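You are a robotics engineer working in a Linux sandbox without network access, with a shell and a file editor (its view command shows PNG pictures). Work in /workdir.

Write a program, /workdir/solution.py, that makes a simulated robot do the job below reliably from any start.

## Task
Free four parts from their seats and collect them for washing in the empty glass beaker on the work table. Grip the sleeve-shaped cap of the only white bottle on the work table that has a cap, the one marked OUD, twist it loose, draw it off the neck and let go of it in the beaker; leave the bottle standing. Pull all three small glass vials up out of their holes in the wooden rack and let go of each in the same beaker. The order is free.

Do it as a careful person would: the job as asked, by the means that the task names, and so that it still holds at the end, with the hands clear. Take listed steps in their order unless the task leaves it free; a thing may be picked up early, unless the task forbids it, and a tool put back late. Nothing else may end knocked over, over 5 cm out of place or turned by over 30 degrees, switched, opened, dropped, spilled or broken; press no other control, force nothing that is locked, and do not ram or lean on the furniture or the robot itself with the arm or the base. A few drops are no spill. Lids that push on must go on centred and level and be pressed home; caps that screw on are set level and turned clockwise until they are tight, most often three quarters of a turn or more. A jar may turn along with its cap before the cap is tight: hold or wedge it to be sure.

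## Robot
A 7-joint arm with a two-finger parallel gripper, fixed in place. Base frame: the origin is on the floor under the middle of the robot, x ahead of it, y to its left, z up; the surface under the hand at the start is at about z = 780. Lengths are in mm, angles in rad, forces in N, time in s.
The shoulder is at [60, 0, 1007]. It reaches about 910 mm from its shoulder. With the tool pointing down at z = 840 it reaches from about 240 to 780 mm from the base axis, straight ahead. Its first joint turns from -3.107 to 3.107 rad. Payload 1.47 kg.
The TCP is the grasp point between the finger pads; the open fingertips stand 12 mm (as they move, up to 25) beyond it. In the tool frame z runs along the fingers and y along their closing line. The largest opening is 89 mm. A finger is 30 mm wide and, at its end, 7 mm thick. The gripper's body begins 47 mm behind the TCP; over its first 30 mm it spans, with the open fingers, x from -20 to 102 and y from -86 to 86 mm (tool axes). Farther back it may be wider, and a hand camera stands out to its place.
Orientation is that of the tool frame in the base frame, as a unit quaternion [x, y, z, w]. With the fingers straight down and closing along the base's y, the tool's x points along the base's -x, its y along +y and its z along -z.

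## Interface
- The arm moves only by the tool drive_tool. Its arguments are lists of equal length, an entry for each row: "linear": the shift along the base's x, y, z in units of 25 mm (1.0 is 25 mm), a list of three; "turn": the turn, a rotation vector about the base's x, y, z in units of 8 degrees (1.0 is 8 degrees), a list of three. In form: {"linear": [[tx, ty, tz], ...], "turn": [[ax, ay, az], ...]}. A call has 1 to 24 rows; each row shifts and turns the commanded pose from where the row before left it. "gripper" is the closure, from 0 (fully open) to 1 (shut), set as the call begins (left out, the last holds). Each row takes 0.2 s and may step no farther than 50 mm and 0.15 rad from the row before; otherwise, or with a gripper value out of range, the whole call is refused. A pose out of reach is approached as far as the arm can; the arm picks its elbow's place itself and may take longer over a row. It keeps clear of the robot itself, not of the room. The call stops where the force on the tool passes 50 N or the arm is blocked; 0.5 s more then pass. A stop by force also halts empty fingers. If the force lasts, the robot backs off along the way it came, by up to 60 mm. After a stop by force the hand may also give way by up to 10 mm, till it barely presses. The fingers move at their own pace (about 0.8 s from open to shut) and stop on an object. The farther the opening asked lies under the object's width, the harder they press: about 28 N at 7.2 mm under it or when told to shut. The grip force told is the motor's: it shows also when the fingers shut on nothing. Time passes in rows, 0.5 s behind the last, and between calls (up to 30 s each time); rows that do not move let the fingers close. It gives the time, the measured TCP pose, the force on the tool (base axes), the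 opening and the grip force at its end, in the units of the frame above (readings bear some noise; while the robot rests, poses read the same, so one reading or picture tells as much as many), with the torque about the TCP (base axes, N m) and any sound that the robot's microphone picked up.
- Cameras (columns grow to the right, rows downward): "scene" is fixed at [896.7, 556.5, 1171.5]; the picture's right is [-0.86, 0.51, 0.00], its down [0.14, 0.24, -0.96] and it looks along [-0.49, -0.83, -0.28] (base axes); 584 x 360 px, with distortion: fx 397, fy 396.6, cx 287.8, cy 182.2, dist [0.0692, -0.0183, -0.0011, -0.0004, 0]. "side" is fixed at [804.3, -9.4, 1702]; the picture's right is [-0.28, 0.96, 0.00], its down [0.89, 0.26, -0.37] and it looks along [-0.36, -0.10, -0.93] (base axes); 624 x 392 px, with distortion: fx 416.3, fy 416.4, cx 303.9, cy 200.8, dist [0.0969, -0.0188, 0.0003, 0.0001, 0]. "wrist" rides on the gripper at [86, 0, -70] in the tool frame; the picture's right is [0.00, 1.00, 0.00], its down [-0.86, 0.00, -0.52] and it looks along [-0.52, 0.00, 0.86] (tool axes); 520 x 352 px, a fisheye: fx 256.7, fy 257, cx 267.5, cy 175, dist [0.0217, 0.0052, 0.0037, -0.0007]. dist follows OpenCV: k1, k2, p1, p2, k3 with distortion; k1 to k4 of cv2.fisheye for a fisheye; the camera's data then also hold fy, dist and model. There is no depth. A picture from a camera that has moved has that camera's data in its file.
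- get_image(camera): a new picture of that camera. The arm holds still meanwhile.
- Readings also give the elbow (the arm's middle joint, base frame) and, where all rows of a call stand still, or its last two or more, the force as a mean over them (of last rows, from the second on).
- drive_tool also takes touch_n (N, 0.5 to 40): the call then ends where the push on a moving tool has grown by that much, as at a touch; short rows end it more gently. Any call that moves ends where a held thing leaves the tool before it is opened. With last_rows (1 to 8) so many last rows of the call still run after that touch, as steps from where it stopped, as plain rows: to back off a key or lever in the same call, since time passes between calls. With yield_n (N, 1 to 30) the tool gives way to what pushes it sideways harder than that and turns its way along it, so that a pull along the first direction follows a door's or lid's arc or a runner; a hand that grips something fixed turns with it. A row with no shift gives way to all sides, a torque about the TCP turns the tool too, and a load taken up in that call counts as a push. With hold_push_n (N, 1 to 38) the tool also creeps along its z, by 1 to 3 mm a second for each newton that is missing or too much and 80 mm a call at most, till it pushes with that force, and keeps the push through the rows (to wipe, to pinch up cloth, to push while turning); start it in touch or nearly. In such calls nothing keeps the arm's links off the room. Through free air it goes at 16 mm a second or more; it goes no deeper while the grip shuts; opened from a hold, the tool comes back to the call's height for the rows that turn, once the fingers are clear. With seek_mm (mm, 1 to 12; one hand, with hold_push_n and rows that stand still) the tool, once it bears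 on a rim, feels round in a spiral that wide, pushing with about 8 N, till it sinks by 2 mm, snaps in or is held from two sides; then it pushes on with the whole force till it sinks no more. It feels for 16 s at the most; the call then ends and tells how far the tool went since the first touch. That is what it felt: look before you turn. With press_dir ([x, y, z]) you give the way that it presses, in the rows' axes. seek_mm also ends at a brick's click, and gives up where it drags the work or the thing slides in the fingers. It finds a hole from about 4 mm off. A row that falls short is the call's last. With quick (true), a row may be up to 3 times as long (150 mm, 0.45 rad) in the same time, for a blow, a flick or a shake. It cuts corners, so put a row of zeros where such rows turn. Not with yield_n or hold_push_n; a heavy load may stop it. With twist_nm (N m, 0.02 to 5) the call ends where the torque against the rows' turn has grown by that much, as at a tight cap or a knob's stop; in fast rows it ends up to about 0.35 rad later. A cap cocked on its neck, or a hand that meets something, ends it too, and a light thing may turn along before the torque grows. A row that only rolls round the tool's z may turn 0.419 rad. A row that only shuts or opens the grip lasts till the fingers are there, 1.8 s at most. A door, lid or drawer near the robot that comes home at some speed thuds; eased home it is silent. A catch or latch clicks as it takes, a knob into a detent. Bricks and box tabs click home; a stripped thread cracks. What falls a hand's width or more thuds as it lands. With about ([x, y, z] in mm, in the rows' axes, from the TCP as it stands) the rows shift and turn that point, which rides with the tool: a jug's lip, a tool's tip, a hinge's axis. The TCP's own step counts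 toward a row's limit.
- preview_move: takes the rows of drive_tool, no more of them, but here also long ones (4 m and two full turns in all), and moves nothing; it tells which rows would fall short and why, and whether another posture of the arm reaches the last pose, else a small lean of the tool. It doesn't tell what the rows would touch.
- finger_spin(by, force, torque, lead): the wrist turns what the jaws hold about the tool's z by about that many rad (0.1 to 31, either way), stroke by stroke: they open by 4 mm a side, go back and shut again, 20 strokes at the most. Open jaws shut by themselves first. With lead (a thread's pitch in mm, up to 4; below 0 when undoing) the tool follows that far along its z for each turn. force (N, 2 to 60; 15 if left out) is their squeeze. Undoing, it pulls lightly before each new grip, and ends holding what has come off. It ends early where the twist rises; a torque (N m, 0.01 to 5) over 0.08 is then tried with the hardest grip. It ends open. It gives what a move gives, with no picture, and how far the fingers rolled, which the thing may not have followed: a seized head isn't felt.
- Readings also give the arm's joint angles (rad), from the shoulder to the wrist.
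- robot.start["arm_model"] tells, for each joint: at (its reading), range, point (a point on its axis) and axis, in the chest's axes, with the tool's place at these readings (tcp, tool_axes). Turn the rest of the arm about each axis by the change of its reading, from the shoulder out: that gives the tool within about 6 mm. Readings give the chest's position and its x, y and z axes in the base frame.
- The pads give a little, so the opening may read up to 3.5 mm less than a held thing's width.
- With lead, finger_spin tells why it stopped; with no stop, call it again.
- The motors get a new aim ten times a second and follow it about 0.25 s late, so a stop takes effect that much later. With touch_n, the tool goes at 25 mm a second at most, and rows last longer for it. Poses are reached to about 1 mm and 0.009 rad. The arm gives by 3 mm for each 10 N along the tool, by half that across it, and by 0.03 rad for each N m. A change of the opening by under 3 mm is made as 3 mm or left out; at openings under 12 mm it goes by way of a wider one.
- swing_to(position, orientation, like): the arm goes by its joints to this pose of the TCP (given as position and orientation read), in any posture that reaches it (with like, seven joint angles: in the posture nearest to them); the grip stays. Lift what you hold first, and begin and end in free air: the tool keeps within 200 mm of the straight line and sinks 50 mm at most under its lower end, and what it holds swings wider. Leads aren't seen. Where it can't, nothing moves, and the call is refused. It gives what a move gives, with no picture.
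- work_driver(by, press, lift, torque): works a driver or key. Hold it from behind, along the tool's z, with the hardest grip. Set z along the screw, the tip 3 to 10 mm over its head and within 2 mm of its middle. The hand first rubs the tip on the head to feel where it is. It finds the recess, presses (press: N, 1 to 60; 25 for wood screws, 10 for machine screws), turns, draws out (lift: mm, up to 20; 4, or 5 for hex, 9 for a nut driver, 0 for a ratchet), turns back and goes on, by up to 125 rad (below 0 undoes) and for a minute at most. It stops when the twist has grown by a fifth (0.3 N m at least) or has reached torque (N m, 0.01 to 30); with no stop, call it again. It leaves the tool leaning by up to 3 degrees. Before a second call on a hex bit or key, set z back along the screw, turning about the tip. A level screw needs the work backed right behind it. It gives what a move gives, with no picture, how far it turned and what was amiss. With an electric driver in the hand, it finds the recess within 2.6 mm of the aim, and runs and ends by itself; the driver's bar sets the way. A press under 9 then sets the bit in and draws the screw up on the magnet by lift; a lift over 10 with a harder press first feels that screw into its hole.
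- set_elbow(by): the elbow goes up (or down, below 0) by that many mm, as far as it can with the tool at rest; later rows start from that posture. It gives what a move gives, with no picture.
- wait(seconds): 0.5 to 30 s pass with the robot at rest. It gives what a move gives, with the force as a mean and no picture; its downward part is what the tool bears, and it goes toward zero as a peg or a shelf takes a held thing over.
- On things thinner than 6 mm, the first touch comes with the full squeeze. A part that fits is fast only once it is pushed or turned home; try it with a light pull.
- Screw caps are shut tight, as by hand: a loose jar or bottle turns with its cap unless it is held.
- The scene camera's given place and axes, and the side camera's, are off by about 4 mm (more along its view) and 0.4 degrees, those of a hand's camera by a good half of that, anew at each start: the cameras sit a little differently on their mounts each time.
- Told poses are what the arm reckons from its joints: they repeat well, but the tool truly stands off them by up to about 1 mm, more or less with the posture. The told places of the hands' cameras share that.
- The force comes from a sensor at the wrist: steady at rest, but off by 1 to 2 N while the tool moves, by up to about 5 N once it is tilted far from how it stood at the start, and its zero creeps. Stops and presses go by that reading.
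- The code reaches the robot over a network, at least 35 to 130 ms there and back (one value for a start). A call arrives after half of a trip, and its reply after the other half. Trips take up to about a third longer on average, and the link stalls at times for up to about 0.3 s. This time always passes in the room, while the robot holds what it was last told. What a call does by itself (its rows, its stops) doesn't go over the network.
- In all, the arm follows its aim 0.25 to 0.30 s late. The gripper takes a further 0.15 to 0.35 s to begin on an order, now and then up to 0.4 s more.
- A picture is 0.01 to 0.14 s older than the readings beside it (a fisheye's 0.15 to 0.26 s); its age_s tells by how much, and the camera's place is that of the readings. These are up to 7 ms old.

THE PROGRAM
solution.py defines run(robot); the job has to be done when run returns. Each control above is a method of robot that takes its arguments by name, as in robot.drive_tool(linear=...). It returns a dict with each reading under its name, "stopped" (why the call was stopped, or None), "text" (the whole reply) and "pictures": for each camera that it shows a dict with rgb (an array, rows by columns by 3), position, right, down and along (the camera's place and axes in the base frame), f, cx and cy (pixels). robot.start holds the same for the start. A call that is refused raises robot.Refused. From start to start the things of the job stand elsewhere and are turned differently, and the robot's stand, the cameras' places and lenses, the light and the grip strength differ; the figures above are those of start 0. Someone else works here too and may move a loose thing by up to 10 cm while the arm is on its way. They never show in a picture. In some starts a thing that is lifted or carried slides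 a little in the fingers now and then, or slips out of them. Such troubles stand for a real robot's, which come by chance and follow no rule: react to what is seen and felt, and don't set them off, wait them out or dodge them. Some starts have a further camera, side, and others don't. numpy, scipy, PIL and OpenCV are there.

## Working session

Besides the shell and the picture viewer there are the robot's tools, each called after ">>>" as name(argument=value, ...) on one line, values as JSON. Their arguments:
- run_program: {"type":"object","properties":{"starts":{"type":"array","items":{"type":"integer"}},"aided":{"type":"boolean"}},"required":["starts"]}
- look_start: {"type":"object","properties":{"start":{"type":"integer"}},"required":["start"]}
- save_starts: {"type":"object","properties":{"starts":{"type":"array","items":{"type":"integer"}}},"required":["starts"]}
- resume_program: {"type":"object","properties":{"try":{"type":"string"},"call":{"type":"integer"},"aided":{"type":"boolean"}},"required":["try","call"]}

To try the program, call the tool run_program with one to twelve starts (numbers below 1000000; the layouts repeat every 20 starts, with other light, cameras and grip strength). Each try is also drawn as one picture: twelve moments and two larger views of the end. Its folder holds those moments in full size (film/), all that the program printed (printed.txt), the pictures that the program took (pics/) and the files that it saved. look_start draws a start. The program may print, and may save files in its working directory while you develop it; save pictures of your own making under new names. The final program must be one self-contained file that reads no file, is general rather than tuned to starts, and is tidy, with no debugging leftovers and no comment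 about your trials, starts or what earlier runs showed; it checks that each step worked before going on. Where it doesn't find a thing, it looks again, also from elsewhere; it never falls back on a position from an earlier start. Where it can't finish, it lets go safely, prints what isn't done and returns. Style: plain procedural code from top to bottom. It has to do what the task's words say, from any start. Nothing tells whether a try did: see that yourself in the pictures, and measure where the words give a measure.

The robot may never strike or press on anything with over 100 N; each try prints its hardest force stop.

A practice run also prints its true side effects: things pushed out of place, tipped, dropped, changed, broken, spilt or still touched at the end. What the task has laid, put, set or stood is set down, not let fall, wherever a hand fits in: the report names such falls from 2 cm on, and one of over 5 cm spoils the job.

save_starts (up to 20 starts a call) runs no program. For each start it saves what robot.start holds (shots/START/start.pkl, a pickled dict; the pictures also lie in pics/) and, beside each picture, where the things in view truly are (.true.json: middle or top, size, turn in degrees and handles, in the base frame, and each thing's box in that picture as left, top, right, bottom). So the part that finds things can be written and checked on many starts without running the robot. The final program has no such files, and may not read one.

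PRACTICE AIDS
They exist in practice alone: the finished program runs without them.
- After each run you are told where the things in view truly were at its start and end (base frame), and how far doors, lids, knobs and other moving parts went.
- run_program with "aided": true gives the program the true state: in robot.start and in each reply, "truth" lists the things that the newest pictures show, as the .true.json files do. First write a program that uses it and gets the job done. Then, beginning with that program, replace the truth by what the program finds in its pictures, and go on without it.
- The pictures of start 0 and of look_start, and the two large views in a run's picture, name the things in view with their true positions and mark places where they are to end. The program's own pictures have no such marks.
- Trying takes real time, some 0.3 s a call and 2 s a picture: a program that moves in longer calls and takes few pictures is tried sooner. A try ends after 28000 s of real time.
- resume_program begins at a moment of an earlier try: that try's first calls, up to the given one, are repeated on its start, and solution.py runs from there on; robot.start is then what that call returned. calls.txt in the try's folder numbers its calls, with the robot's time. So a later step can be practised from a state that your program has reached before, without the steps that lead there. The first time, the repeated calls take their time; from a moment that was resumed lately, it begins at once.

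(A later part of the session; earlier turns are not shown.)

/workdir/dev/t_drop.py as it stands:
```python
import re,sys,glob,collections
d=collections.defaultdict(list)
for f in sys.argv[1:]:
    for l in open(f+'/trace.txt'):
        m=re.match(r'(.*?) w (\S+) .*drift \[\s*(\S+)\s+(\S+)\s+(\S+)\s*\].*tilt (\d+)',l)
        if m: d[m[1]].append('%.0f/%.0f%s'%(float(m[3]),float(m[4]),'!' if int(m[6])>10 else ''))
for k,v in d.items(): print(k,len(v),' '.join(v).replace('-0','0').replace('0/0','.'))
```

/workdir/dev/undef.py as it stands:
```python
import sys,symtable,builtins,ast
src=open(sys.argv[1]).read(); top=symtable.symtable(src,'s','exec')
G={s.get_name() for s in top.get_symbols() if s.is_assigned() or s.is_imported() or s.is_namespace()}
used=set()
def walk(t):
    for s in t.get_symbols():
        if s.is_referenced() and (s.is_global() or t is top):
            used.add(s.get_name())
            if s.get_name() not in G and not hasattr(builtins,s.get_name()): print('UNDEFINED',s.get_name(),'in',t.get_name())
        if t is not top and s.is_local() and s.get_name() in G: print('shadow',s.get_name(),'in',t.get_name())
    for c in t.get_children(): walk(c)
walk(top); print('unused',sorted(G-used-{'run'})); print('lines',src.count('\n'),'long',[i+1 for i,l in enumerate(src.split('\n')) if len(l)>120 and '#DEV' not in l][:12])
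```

>>> resume_program(try="027_start227", call=77, aided=true)

```text
start 227: the program ran to its end; ended at 214 s after 59 calls; force stops 0; side effects: bottle oud/cap tipped; picture: runs/044_start227/film.png
truly, at the start (base frame, mm): perfume stock bottle middle [446.0, -71.0, 853.0], turned -13.0 degrees; beaker top [443.0, -332.0, 784.0], turned -153.0 degrees; glass vial middle [525.0, 100.0, 804.0], turned 90.0 degrees; glass vial middle [603.0, 100.0, 804.0], turned 90.0 degrees; glass vial middle [577.0, 100.0, 804.0], turned 90.0 degrees; lab beaker middle [445.0, -331.0, 827.0], turned -153.0 degrees; bottle cap middle [446.0, -71.0, 922.0], turned -13.0 degrees
truly, at the end (base frame, mm): perfume stock bottle middle [446.0, -71.0, 853.0], turned -12.0 degrees; beaker top [443.0, -332.0, 784.0], turned -153.0 degrees; glass vial middle [525.0, 100.0, 804.0], turned 90.0 degrees; glass vial middle [603.0, 100.0, 804.0], turned 90.0 degrees; glass vial middle [577.0, 100.0, 804.0], turned 90.0 degrees; bottle cap middle [604.0, -206.0, 793.0], turned 86.0 degrees; lab beaker middle [445.0, -331.0, 827.0], turned -153.0 degrees; vial rack middle [590.0, 100.0, 790.0], turned 0.0 degrees; taped carton middle [861.0, -280.0, 894.0], turned -90.0 degrees; chipped board middle [883.0, -354.0, 786.0], turned -90.0 degrees
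```

```bash
cd /workdir && python3 dev/t_drop.py $(ls -d runs/0* | tail -1); tail -4 $(ls -d runs/0* | tail -1)/trace.txt
```

```text
first 1 1/1
(9, 14, (3.5,)) 6 . -5/-114 . -1/-1 . 4/58!
(9, 14, (3.5,)) w 27.7 loc [-9.1  0.  22.8] relyaw -88 tilt 0 drift [ 0. -0. 41.] dyaw 1.0 tilt 0 [(31.6, 0.0)]
(9, 14, (3.5,)) w 27.7 loc [-9.1  0.4 23.6] relyaw -88 tilt 0 drift [-0.6 -0.8 40. ] dyaw 0.0 tilt 0 [(31.2, 0.1)]
(9, 14, (3.5,)) w 27.3 loc [-8.3 -0.3 23.4] relyaw -144 tilt 0 drift [-0. -0. 40.] dyaw -3.0 tilt 0 [(31.2, 0.2)]
(9, 14, (3.5,)) w 25.7 loc [-9.1 -0.3 23.1] relyaw -113 tilt 0 drift [ 3.7 58.3 40. ] dyaw 210.0 tilt 180 [(28.9, 0.0)]
```

```bash
cd /workdir && cat runs/044_start227/trace.txt
```

```text
first w 24.6 loc [-7.7  0.1 29.6] relyaw 39 tilt 0 drift [0.6 1.3 2. ] dyaw 1.0 tilt 0 [(30.0, 0.0)]
(9, 14, (3.5,)) w 26.9 loc [-9.3 -0.6 23. ] relyaw -102 tilt 0 drift [ 0. -0. 40.] dyaw -3.0 tilt 0 [(30.0, 0.1)]
(9, 14, (3.5,)) w 27.7 loc [-7.8  0.3 22.5] relyaw -87 tilt 0 drift [  -5.  -114.2   41. ] dyaw 1.0 tilt 0 [(31.6, 0.1)]
(9, 14, (3.5,)) w 27.7 loc [-9.1  0.  22.8] relyaw -88 tilt 0 drift [ 0. -0. 41.] dyaw 1.0 tilt 0 [(31.6, 0.0)]
(9, 14, (3.5,)) w 27.7 loc [-9.1  0.4 23.6] relyaw -88 tilt 0 drift [-0.6 -0.8 40. ] dyaw 0.0 tilt 0 [(31.2, 0.1)]
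(9, 14, (3.5,)) w 27.3 loc [-8.3 -0.3 23.4] relyaw -144 tilt 0 drift [-0. -0. 40.] dyaw -3.0 tilt 0 [(31.2, 0.2)]
(9, 14, (3.5,)) w 25.7 loc [-9.1 -0.3 23.1] relyaw -113 tilt 0 drift [ 3.7 58.3 40. ] dyaw 210.0 tilt 180 [(28.9, 0.0)]
```

```bash
cd /workdir && cp dev/final_v1.py solution.py && cmp solution.py dev/lib.py && cmp solution.py runs/041_start300/solution.py && python3 dev/undef.py solution.py
```

```text
unused []
lines 1124 long []
```

>>> run_program(starts=[310,311,312,313,314,315,316,317,318,319])

```text
start 310: the program ran to its end; ended at 322 s after 197 calls; force stops 0; side effects: none; picture: runs/045_start310/film.png
truly, at the start (base frame, mm): perfume stock bottle middle [744.0, -102.0, 853.0], turned 116.0 degrees; beaker top [629.0, -133.0, 784.0], turned 104.0 degrees; glass vial middle [575.0, 100.0, 804.0], turned 90.0 degrees; glass vial middle [653.0, 100.0, 804.0], turned 90.0 degrees; glass vial middle [627.0, 100.0, 804.0], turned 90.0 degrees; vial rack middle [640.0, 100.0, 790.0], turned 0.0 degrees
truly, at the end (base frame, mm): perfume stock bottle middle [744.0, -99.0, 853.0], turned 117.0 degrees; beaker top [629.0, -133.0, 784.0], turned 104.0 degrees; glass vial middle [635.0, -148.0, 802.0], turned -162.0 degrees; glass vial middle [618.0, -144.0, 802.0], turned 137.0 degrees; glass vial middle [614.0, -130.0, 802.0], turned 77.0 degrees; vial rack middle [640.0, 100.0, 790.0], turned 0.0 degrees; lab beaker middle [629.0, -135.0, 827.0], turned 104.0 degrees; bottle cap middle [636.0, -127.0, 797.0], turned 28.0 degrees; cleaning cloth middle [904.0, 115.0, 784.0], its own corners [[851.0, 191.0, 785.0], [823.0, 74.0, 783.0], [956.0, 40.0, 784.0], [983.0, 154.0, 786.0]], 98% lying open; vial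 stopper middle [895.0, -114.0, 785.0], turned -127.0 degrees; vial stopper middle [894.0, -121.0, 794.0], turned -130.0 degrees; vial stopper middle [900.0, -112.0, 788.0], turned -173.0 degrees; vial stopper middle [913.0, -112.0, 788.0], turned -118.0 degrees; vial stopper middle [894.0, -116.0, 789.0], turned -145.0 degrees; vial stopper middle [905.0, -104.0, 794.0], turned -103.0 degrees; vial stopper middle [928.0, -89.0, 785.0], turned -65.0 degrees
The cap and the vials are in the beaker.

start 311: the program ran to its end; ended at 314 s after 181 calls; force stops 0; side effects: none; picture: runs/045_start311/film.png
truly, at the start (base frame, mm): perfume stock bottle middle [513.0, 164.0, 853.0], turned 166.0 degrees; beaker top [653.0, -192.0, 784.0], turned 150.0 degrees; glass vial middle [625.0, 150.0, 804.0], turned 90.0 degrees; glass vial middle [703.0, 150.0, 804.0], turned 90.0 degrees; glass vial middle [677.0, 150.0, 804.0], turned 90.0 degrees; bottle cap middle [513.0, 164.0, 922.0], turned 166.0 degrees; lab beaker middle [654.0, -193.0, 827.0], turned 150.0 degrees
truly, at the end (base frame, mm): perfume stock bottle middle [513.0, 164.0, 853.0], turned 167.0 degrees; beaker top [653.0, -192.0, 784.0], turned 150.0 degrees; glass vial middle [638.0, -186.0, 802.0], turned 72.0 degrees; glass vial middle [641.0, -202.0, 802.0], turned 131.0 degrees; glass vial middle [648.0, -212.0, 803.0], turned -177.0 degrees; vial rack middle [690.0, 150.0, 790.0], turned 0.0 degrees; lab beaker middle [654.0, -193.0, 827.0], turned 150.0 degrees; bottle cap middle [659.0, -187.0, 797.0], turned 56.0 degrees; cleaning cloth middle [954.0, 165.0, 784.0], its own corners [[901.0, 241.0, 785.0], [873.0, 124.0, 783.0], [1006.0, 90.0, 784.0],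 [1033.0, 204.0, 786.0]], 98% lying open; vial stopper middle [945.0, -64.0, 785.0], turned -127.0 degrees; vial stopper middle [944.0, -71.0, 794.0], turned -130.0 degrees; vial stopper middle [950.0, -62.0, 788.0], turned -173.0 degrees; vial stopper middle [963.0, -62.0, 788.0], turned -118.0 degrees; vial stopper middle [944.0, -66.0, 789.0], turned -145.0 degrees; vial stopper middle [955.0, -54.0, 794.0], turned -103.0 degrees; vial stopper middle [978.0, -39.0, 785.0], turned -65.0 degrees
The cap and the vials are in the beaker.

start 312: the program ran to its end; ended at 310 s after 180 calls; force stops 0; side effects: none; picture: runs/045_start312/film.png
truly, at the start (base frame, mm): perfume stock bottle middle [387.0, 103.0, 853.0], turned 79.0 degrees; beaker top [596.0, -18.0, 784.0], turned 27.0 degrees; glass vial middle [475.0, 200.0, 804.0], turned 90.0 degrees; glass vial middle [553.0, 200.0, 804.0], turned 90.0 degrees; glass vial middle [527.0, 200.0, 804.0], turned 90.0 degrees; bottle cap middle [387.0, 103.0, 922.0], turned 79.0 degrees; vial rack middle [540.0, 200.0, 790.0], turned 0.0 degrees
truly, at the end (base frame, mm): perfume stock bottle middle [387.0, 103.0, 853.0], turned 80.0 degrees; beaker top [597.0, -19.0, 784.0], turned 28.0 degrees; glass vial middle [604.0, -42.0, 802.0], turned 170.0 degrees; glass vial middle [588.0, -33.0, 802.0], turned 147.0 degrees; glass vial middle [581.0, -18.0, 802.0], turned 76.0 degrees; vial rack middle [540.0, 200.0, 790.0], turned 0.0 degrees; lab beaker middle [595.0, -20.0, 827.0], turned 28.0 degrees; bottle cap middle [603.0, -16.0, 797.0], turned -25.0 degrees; cleaning cloth middle [804.0, 215.0, 784.0], its own corners [[751.0, 291.0, 785.0], [723.0, 174.0, 783.0],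 [856.0, 140.0, 784.0], [883.0, 254.0, 786.0]], 98% lying open; vial stopper middle [795.0, -14.0, 785.0], turned -127.0 degrees; vial stopper middle [794.0, -20.0, 794.0], turned -130.0 degrees; vial stopper middle [800.0, -12.0, 788.0], turned -173.0 degrees; vial stopper middle [813.0, -12.0, 788.0], turned -118.0 degrees; vial stopper middle [794.0, -16.0, 789.0], turned -145.0 degrees; vial stopper middle [805.0, -4.0, 794.0], turned -103.0 degrees; vial stopper middle [828.0, 12.0, 785.0], turned -65.0 degrees
The cap and the vials are in the beaker.

start 313: the program ran to its end; ended at 329 s after 181 calls; force stops 0; side effects: none; picture: runs/045_start313/film.png
truly, at the start (base frame, mm): perfume stock bottle middle [379.0, -151.0, 853.0], turned -36.0 degrees; beaker top [469.0, -330.0, 784.0], turned 105.0 degrees; glass vial middle [475.0, 50.0, 804.0], turned 90.0 degrees; glass vial middle [553.0, 50.0, 804.0], turned 90.0 degrees; glass vial middle [527.0, 50.0, 804.0], turned 90.0 degrees; bottle cap middle [379.0, -151.0, 922.0], turned -36.0 degrees; lab beaker middle [469.0, -332.0, 827.0], turned 105.0 degrees
truly, at the end (base frame, mm): perfume stock bottle middle [379.0, -151.0, 853.0], turned -35.0 degrees; beaker top [469.0, -330.0, 784.0], turned 105.0 degrees; glass vial middle [466.0, -346.0, 802.0], turned 172.0 degrees; glass vial middle [454.0, -335.0, 802.0], turned 109.0 degrees; glass vial middle [456.0, -319.0, 802.0], turned 50.0 degrees; vial rack middle [540.0, 50.0, 790.0], turned 0.0 degrees; cleaning cloth middle [804.0, 65.0, 784.0], its own corners [[751.0, 141.0, 785.0], [723.0, 24.0, 783.0], [856.0, -10.0, 784.0], [883.0, 104.0, 786.0]], 98% lying open; lab beaker middle [469.0, -332.0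, 827.0], turned 105.0 degrees; bottle cap middle [475.0, -328.0, 797.0], turned -130.0 degrees; vial stopper middle [795.0, -164.0, 785.0], turned -127.0 degrees; vial stopper middle [794.0, -171.0, 794.0], turned -130.0 degrees; vial stopper middle [800.0, -162.0, 788.0], turned -173.0 degrees; vial stopper middle [813.0, -162.0, 788.0], turned -118.0 degrees; vial stopper middle [794.0, -166.0, 789.0], turned -145.0 degrees; vial stopper middle [828.0, -139.0, 785.0], turned -65.0 degrees; vial stopper middle [805.0, -154.0, 794.0], turned -103.0 degrees
The cap and the vials are in the beaker.

start 314: the program ran to its end; ended at 369 s after 214 calls; force stops 0; side effects: none; picture: runs/045_start314/film.png
truly, at the start (base frame, mm): perfume stock bottle middle [801.0, -96.0, 853.0], turned 29.0 degrees; beaker top [521.0, -209.0, 784.0], turned 39.0 degrees; glass vial middle [625.0, 150.0, 804.0], turned 90.0 degrees; glass vial middle [703.0, 150.0, 804.0], turned 90.0 degrees; glass vial middle [677.0, 150.0, 804.0], turned 90.0 degrees; lab beaker middle [520.0, -210.0, 827.0], turned 39.0 degrees; bottle cap middle [801.0, -96.0, 922.0], turned 29.0 degrees
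truly, at the end (base frame, mm): perfume stock bottle middle [799.0, -94.0, 853.0], turned 30.0 degrees; beaker top [521.0, -209.0, 784.0], turned 39.0 degrees; vial rack middle [690.0, 150.0, 790.0], turned 0.0 degrees; cleaning cloth middle [954.0, 165.0, 784.0], its own corners [[901.0, 241.0, 785.0], [873.0, 124.0, 783.0], [1006.0, 90.0, 784.0], [1033.0, 204.0, 786.0]], 98% lying open; bottle cap middle [530.0, -200.0, 797.0], turned -75.0 degrees; lab beaker middle [520.0, -210.0, 827.0], turned 39.0 degrees; vial stopper middle [945.0, -64.0, 785.0], turned -127.0 degrees; vial stopper middle [944.0, -71.0, 794.0], turned -130.0 degrees; vial stopper middle [950.0, -62.0, 788.0], turned -173.0 degrees; vial stopper middle [963.0, -62.0, 788.0], turned -118.0 degrees; vial stopper middle [944.0, -66.0, 789.0], turned -145.0 degrees; vial stopper middle [955.0, -54.0, 794.0], turned -103.0 degrees; vial stopper middle [978.0, -39.0, 785.0], turned -65.0 degrees; vial stopper middle [975.0, -52.0, 797.0], turned 11.0 degrees; vial stopper middle [945.0, -75.0, 788.0], turned -4.0 degrees; vial stopper middle [952.0, -70.0, 791.0], turned -58.0 degrees
The cap and the vials are in the beaker.

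start 315: the program ran to its end; ended at 318 s after 180 calls; force stops 0; side effects: none; picture: runs/045_start315/film.png
truly, at the start (base frame, mm): perfume stock bottle middle [479.0, -235.0, 853.0], turned 99.0 degrees; beaker top [552.0, -79.0, 784.0], turned 112.0 degrees
truly, at the end (base frame, mm): perfume stock bottle middle [479.0, -235.0, 853.0], turned 100.0 degrees; beaker top [552.0, -79.0, 784.0], turned 112.0 degrees; glass vial middle [558.0, -93.0, 802.0], turned -173.0 degrees; glass vial middle [543.0, -90.0, 802.0], turned 132.0 degrees; vial rack middle [590.0, 100.0, 790.0], turned 0.0 degrees; lab beaker middle [553.0, -81.0, 827.0], turned 112.0 degrees; bottle cap middle [558.0, -73.0, 797.0], turned 36.0 degrees; cleaning cloth middle [854.0, 115.0, 784.0], its own corners [[801.0, 191.0, 785.0], [773.0, 74.0, 783.0], [906.0, 40.0, 784.0], [933.0, 154.0, 786.0]], 98% lying open; vial stopper middle [845.0, -114.0, 785.0], turned -127.0 degrees; vial stopper middle [844.0, -121.0, 794.0], turned -130.0 degrees; vial stopper middle [850.0, -112.0, 788.0], turned -173.0 degrees; vial stopper middle [863.0, -112.0, 788.0], turned -118.0 degrees; vial stopper middle [844.0, -116.0, 789.0], turned -145.0 degrees; vial stopper middle [855.0, -104.0, 794.0], turned -103.0 degrees; vial stopper middle [878.0, -89.0, 785.0], turned -65.0 degrees; vial stopper middle [874.0, -102.0, 797.0], turned 11.0 degrees
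The cap and the vials are in the beaker.

start 316: the program ran to its end; ended at 333 s after 182 calls; force stops 0; side effects: none; picture: runs/045_start316/film.png
truly, at the start (base frame, mm): perfume stock bottle middle [576.0, -152.0, 853.0], turned -58.0 degrees; beaker top [658.0, -274.0, 784.0], turned 15.0 degrees; glass vial middle [575.0, 50.0, 804.0], turned 90.0 degrees; glass vial middle [653.0, 50.0, 804.0], turned 90.0 degrees; glass vial middle [627.0, 50.0, 804.0], turned 90.0 degrees; bottle cap middle [576.0, -152.0, 922.0], turned -58.0 degrees; vial rack middle [640.0, 50.0, 790.0], turned 0.0 degrees
truly, at the end (base frame, mm): perfume stock bottle middle [576.0, -152.0, 853.0], turned -57.0 degrees; beaker top [658.0, -274.0, 784.0], turned 15.0 degrees; glass vial middle [659.0, -290.0, 802.0], turned -174.0 degrees; glass vial middle [643.0, -282.0, 802.0], turned 124.0 degrees; glass vial middle [644.0, -267.0, 802.0], turned 65.0 degrees; vial rack middle [640.0, 50.0, 790.0], turned 0.0 degrees; lab beaker middle [656.0, -275.0, 827.0], turned 15.0 degrees; bottle cap middle [664.0, -270.0, 797.0], turned -144.0 degrees; cleaning cloth middle [904.0, 65.0, 784.0], its own corners [[851.0, 141.0, 785.0], [823.0, 24.0, 783.0], [956.0, -10.0, 784.0], [983.0, 104.0, 786.0]], 98% lying open; vial stopper middle [895.0, -164.0, 785.0], turned -127.0 degrees; vial stopper middle [894.0, -171.0, 794.0], turned -130.0 degrees; vial stopper middle [900.0, -162.0, 788.0], turned -173.0 degrees; vial stopper middle [913.0, -162.0, 788.0], turned -118.0 degrees; vial stopper middle [894.0, -166.0, 789.0], turned -145.0 degrees; vial stopper middle [928.0, -139.0, 785.0], turned -65.0 degrees; vial stopper middle [905.0, -154.0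, 794.0], turned -103.0 degrees
The cap and the vials are in the beaker.

start 317: the program ran to its end; ended at 317 s after 181 calls; force stops 0; side effects: none; picture: runs/045_start317/film.png
truly, at the start (base frame, mm): perfume stock bottle middle [716.0, 37.0, 853.0], turned 118.0 degrees; beaker top [607.0, -277.0, 784.0], turned 85.0 degrees; glass vial middle [653.0, 150.0, 804.0], turned 90.0 degrees; glass vial middle [627.0, 150.0, 804.0], turned 90.0 degrees; bottle cap middle [716.0, 37.0, 922.0], turned 118.0 degrees
truly, at the end (base frame, mm): perfume stock bottle middle [717.0, 37.0, 853.0], turned 118.0 degrees; beaker top [607.0, -278.0, 784.0], turned 85.0 degrees; glass vial middle [593.0, -286.0, 802.0], turned 111.0 degrees; glass vial middle [594.0, -270.0, 802.0], turned 49.0 degrees; vial rack middle [640.0, 150.0, 790.0], turned 0.0 degrees; cleaning cloth middle [904.0, 165.0, 784.0], its own corners [[851.0, 241.0, 785.0], [823.0, 124.0, 783.0], [956.0, 90.0, 784.0], [983.0, 204.0, 786.0]], 98% lying open; vial stopper middle [895.0, -64.0, 785.0], turned -127.0 degrees; vial stopper middle [894.0, -71.0, 794.0], turned -130.0 degrees; vial stopper middle [900.0, -62.0, 788.0], turned -173.0 degrees; vial stopper middle [913.0, -62.0, 788.0], turned -118.0 degrees; vial stopper middle [894.0, -66.0, 789.0], turned -145.0 degrees; vial stopper middle [905.0, -54.0, 794.0], turned -103.0 degrees; vial stopper middle [928.0, -39.0, 785.0], turned -65.0 degrees; vial stopper middle [925.0, -52.0, 797.0], turned 11.0 degrees; vial stopper middle [895.0, -75.0, 788.0], turned -4.0 degrees; vial stopper middle [902.0, -70.0, 791.0], turned -58.0 degrees
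The cap and the vials are in the beaker.

start 318: the program ran to its end; ended at 305 s after 185 calls; force stops 0; side effects: none; picture: runs/045_start318/film.png
truly, at the start (base frame, mm): perfume stock bottle middle [486.0, -97.0, 853.0], turned -173.0 degrees; beaker top [692.0, -9.0, 784.0], turned -150.0 degrees; glass vial middle [525.0, 150.0, 804.0], turned 90.0 degrees; glass vial middle [603.0, 150.0, 804.0], turned 90.0 degrees; glass vial middle [577.0, 150.0, 804.0], turned 90.0 degrees; bottle cap middle [486.0, -97.0, 922.0], turned -173.0 degrees; vial rack middle [590.0, 150.0, 790.0], turned 0.0 degrees
truly, at the end (base frame, mm): perfume stock bottle middle [486.0, -97.0, 853.0], turned -172.0 degrees; beaker top [692.0, -9.0, 784.0], turned -150.0 degrees; glass vial middle [676.0, -9.0, 802.0], turned 89.0 degrees; glass vial middle [684.0, -23.0, 802.0], turned 147.0 degrees; glass vial middle [701.0, -23.0, 802.0], turned -151.0 degrees; vial rack middle [590.0, 150.0, 790.0], turned 0.0 degrees; lab beaker middle [694.0, -8.0, 827.0], turned -150.0 degrees; bottle cap middle [697.0, -2.0, 797.0], turned 123.0 degrees; cleaning cloth middle [854.0, 165.0, 784.0], its own corners [[801.0, 241.0, 785.0], [773.0, 124.0, 783.0], [906.0, 90.0, 784.0], [933.0, 204.0, 786.0]], 98% lying open; vial stopper middle [845.0, -64.0, 785.0], turned -127.0 degrees; vial stopper middle [844.0, -71.0, 794.0], turned -130.0 degrees; vial stopper middle [850.0, -62.0, 788.0], turned -173.0 degrees; vial stopper middle [863.0, -62.0, 788.0], turned -118.0 degrees; vial stopper middle [844.0, -66.0, 789.0], turned -145.0 degrees; vial stopper middle [855.0, -54.0, 794.0], turned -103.0 degrees; vial stopper middle [878.0, -39.0,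 785.0], turned -65.0 degrees
The cap and the vials are in the beaker.

start 319: the program ran to its end; ended at 313 s after 181 calls; force stops 0; side effects: none; picture: runs/045_start319/film.png
truly, at the start (base frame, mm): perfume stock bottle middle [586.0, -260.0, 853.0], turned -54.0 degrees; beaker top [483.0, -85.0, 784.0], turned -98.0 degrees; glass vial middle [625.0, 100.0, 804.0], turned 90.0 degrees; glass vial middle [703.0, 100.0, 804.0], turned 90.0 degrees; glass vial middle [677.0, 100.0, 804.0], turned 90.0 degrees; bottle cap middle [586.0, -260.0, 922.0], turned -54.0 degrees; lab beaker middle [483.0, -83.0, 827.0], turned -98.0 degrees
truly, at the end (base frame, mm): perfume stock bottle middle [588.0, -260.0, 853.0], turned -53.0 degrees; beaker top [483.0, -87.0, 784.0], turned -100.0 degrees; vial rack middle [690.0, 100.0, 790.0], turned 0.0 degrees; lab beaker middle [484.0, -85.0, 827.0], turned -100.0 degrees; bottle cap middle [493.0, -82.0, 797.0], turned -114.0 degrees; cleaning cloth middle [954.0, 115.0, 784.0], its own corners [[901.0, 191.0, 785.0], [873.0, 74.0, 783.0], [1006.0, 40.0, 784.0], [1033.0, 154.0, 786.0]], 98% lying open; vial stopper middle [945.0, -114.0, 785.0], turned -127.0 degrees; vial stopper middle [944.0, -121.0, 794.0], turned -130.0 degrees; vial stopper middle [950.0, -112.0, 788.0], turned -173.0 degrees; vial stopper middle [963.0, -112.0, 788.0], turned -118.0 degrees; vial stopper middle [944.0, -116.0, 789.0], turned -145.0 degrees; vial stopper middle [978.0, -89.0, 785.0], turned -65.0 degrees; vial stopper middle [955.0, -104.0, 794.0], turned -103.0 degrees; vial stopper middle [974.0, -102.0, 797.0], turned 11.0 degrees; vial stopper middle [945.0, -125.0, 788.0], turned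 -4.0 degrees; vial stopper middle [952.0, -120.0, 791.0], turned -58.0 degrees
The cap and the vials are in the beaker.
```

```bash
cd /workdir && python3 - <<'E'
import glob,cv2,numpy as np
ims=[]
for d in sorted(glob.glob('runs/041_*')+glob.glob('runs/045_*')):
    fs=sorted(glob.glob(d+'/pics/*_wrist.png'))
    a=cv2.resize(cv2.imread(fs[-2])[68:192,205:329],(280,280),interpolation=cv2.INTER_CUBIC)
    b=cv2.resize(cv2.imread(fs[-1])[70:240,225:310],(110,280),interpolation=cv2.INTER_CUBIC)
    im=np.hstack([a,b]); cv2.putText(im,d[-3:],(5,20),0,0.7,(0,0,255),2); ims.append(im)
cv2.imwrite('dev/v.png',np.vstack([np.hstack(ims[i:i+4]) for i in range(0,20,4)]))
E
cmp solution.py runs/045_start319/solution.py && echo same
```

```text
same
```

View /workdir/dev/v.png

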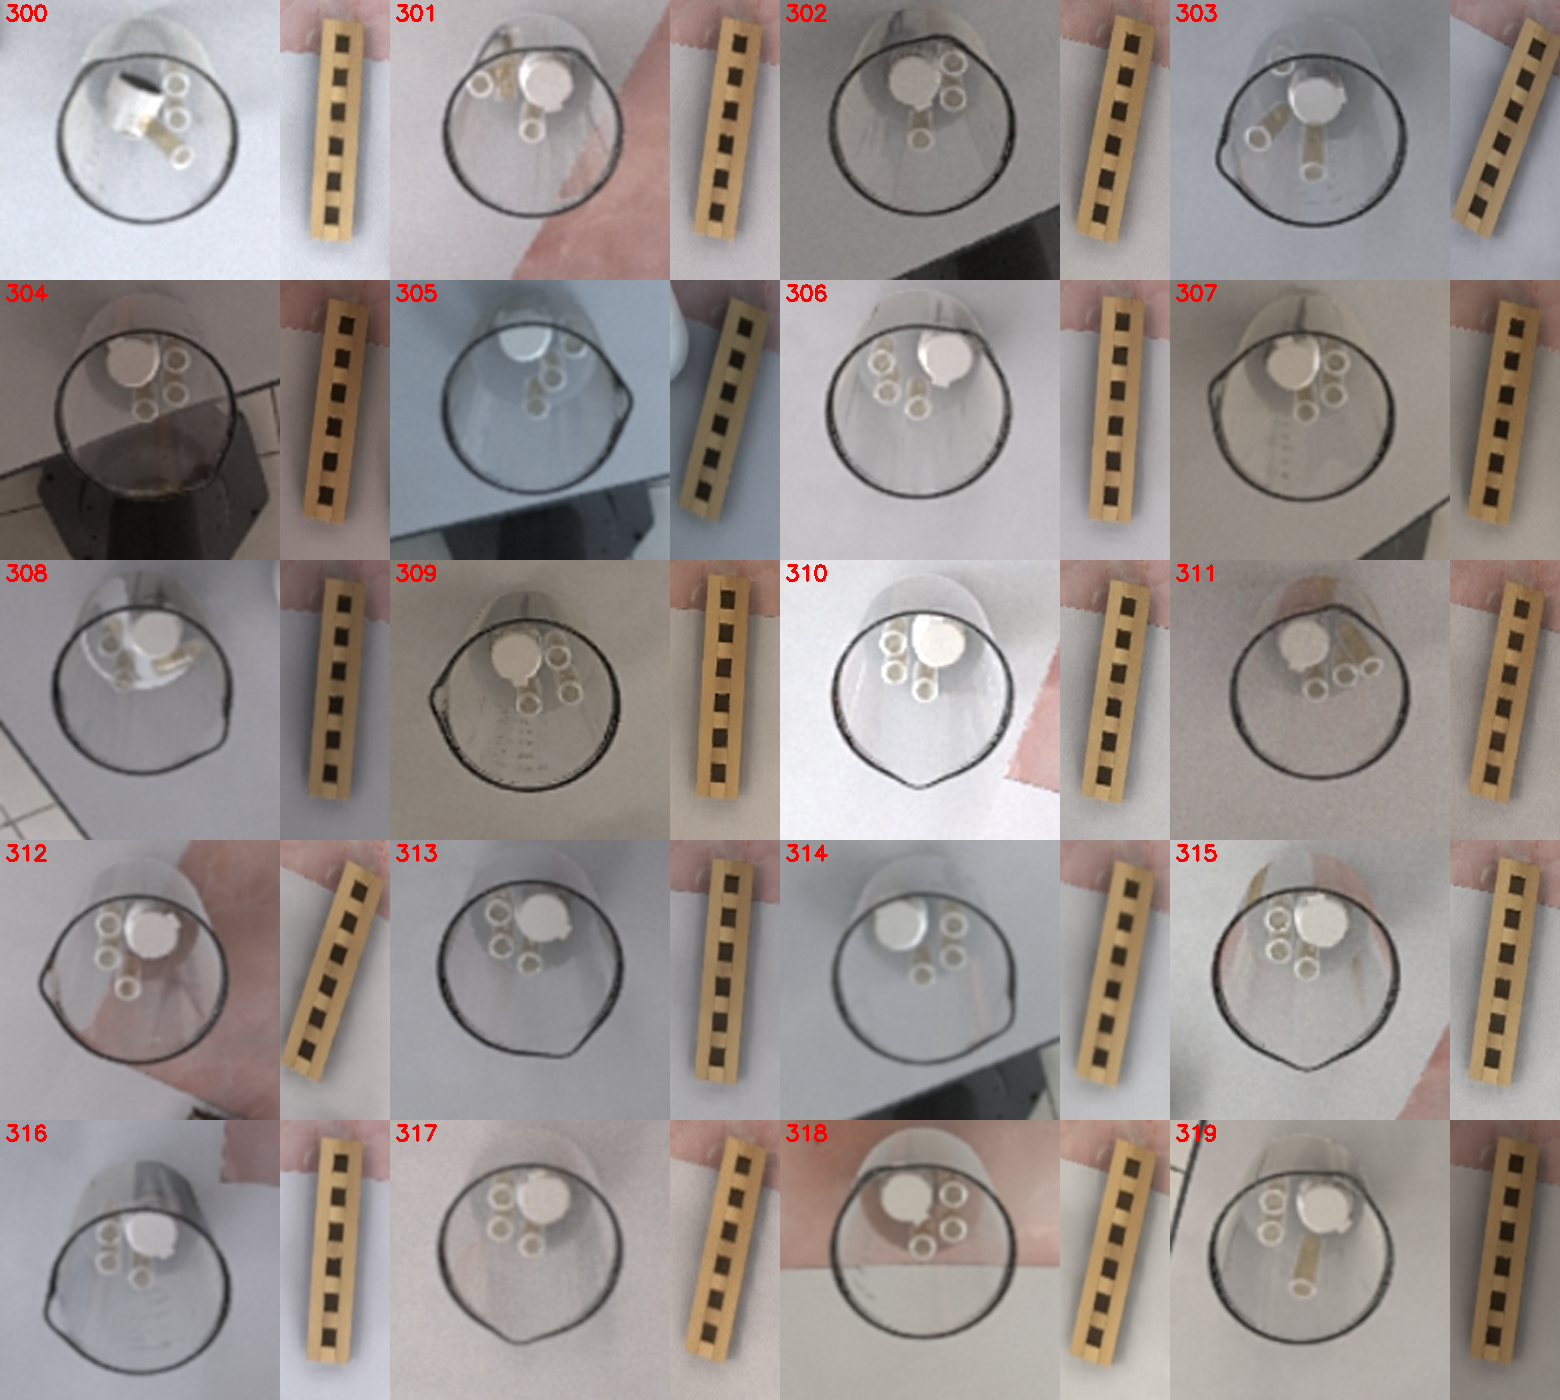

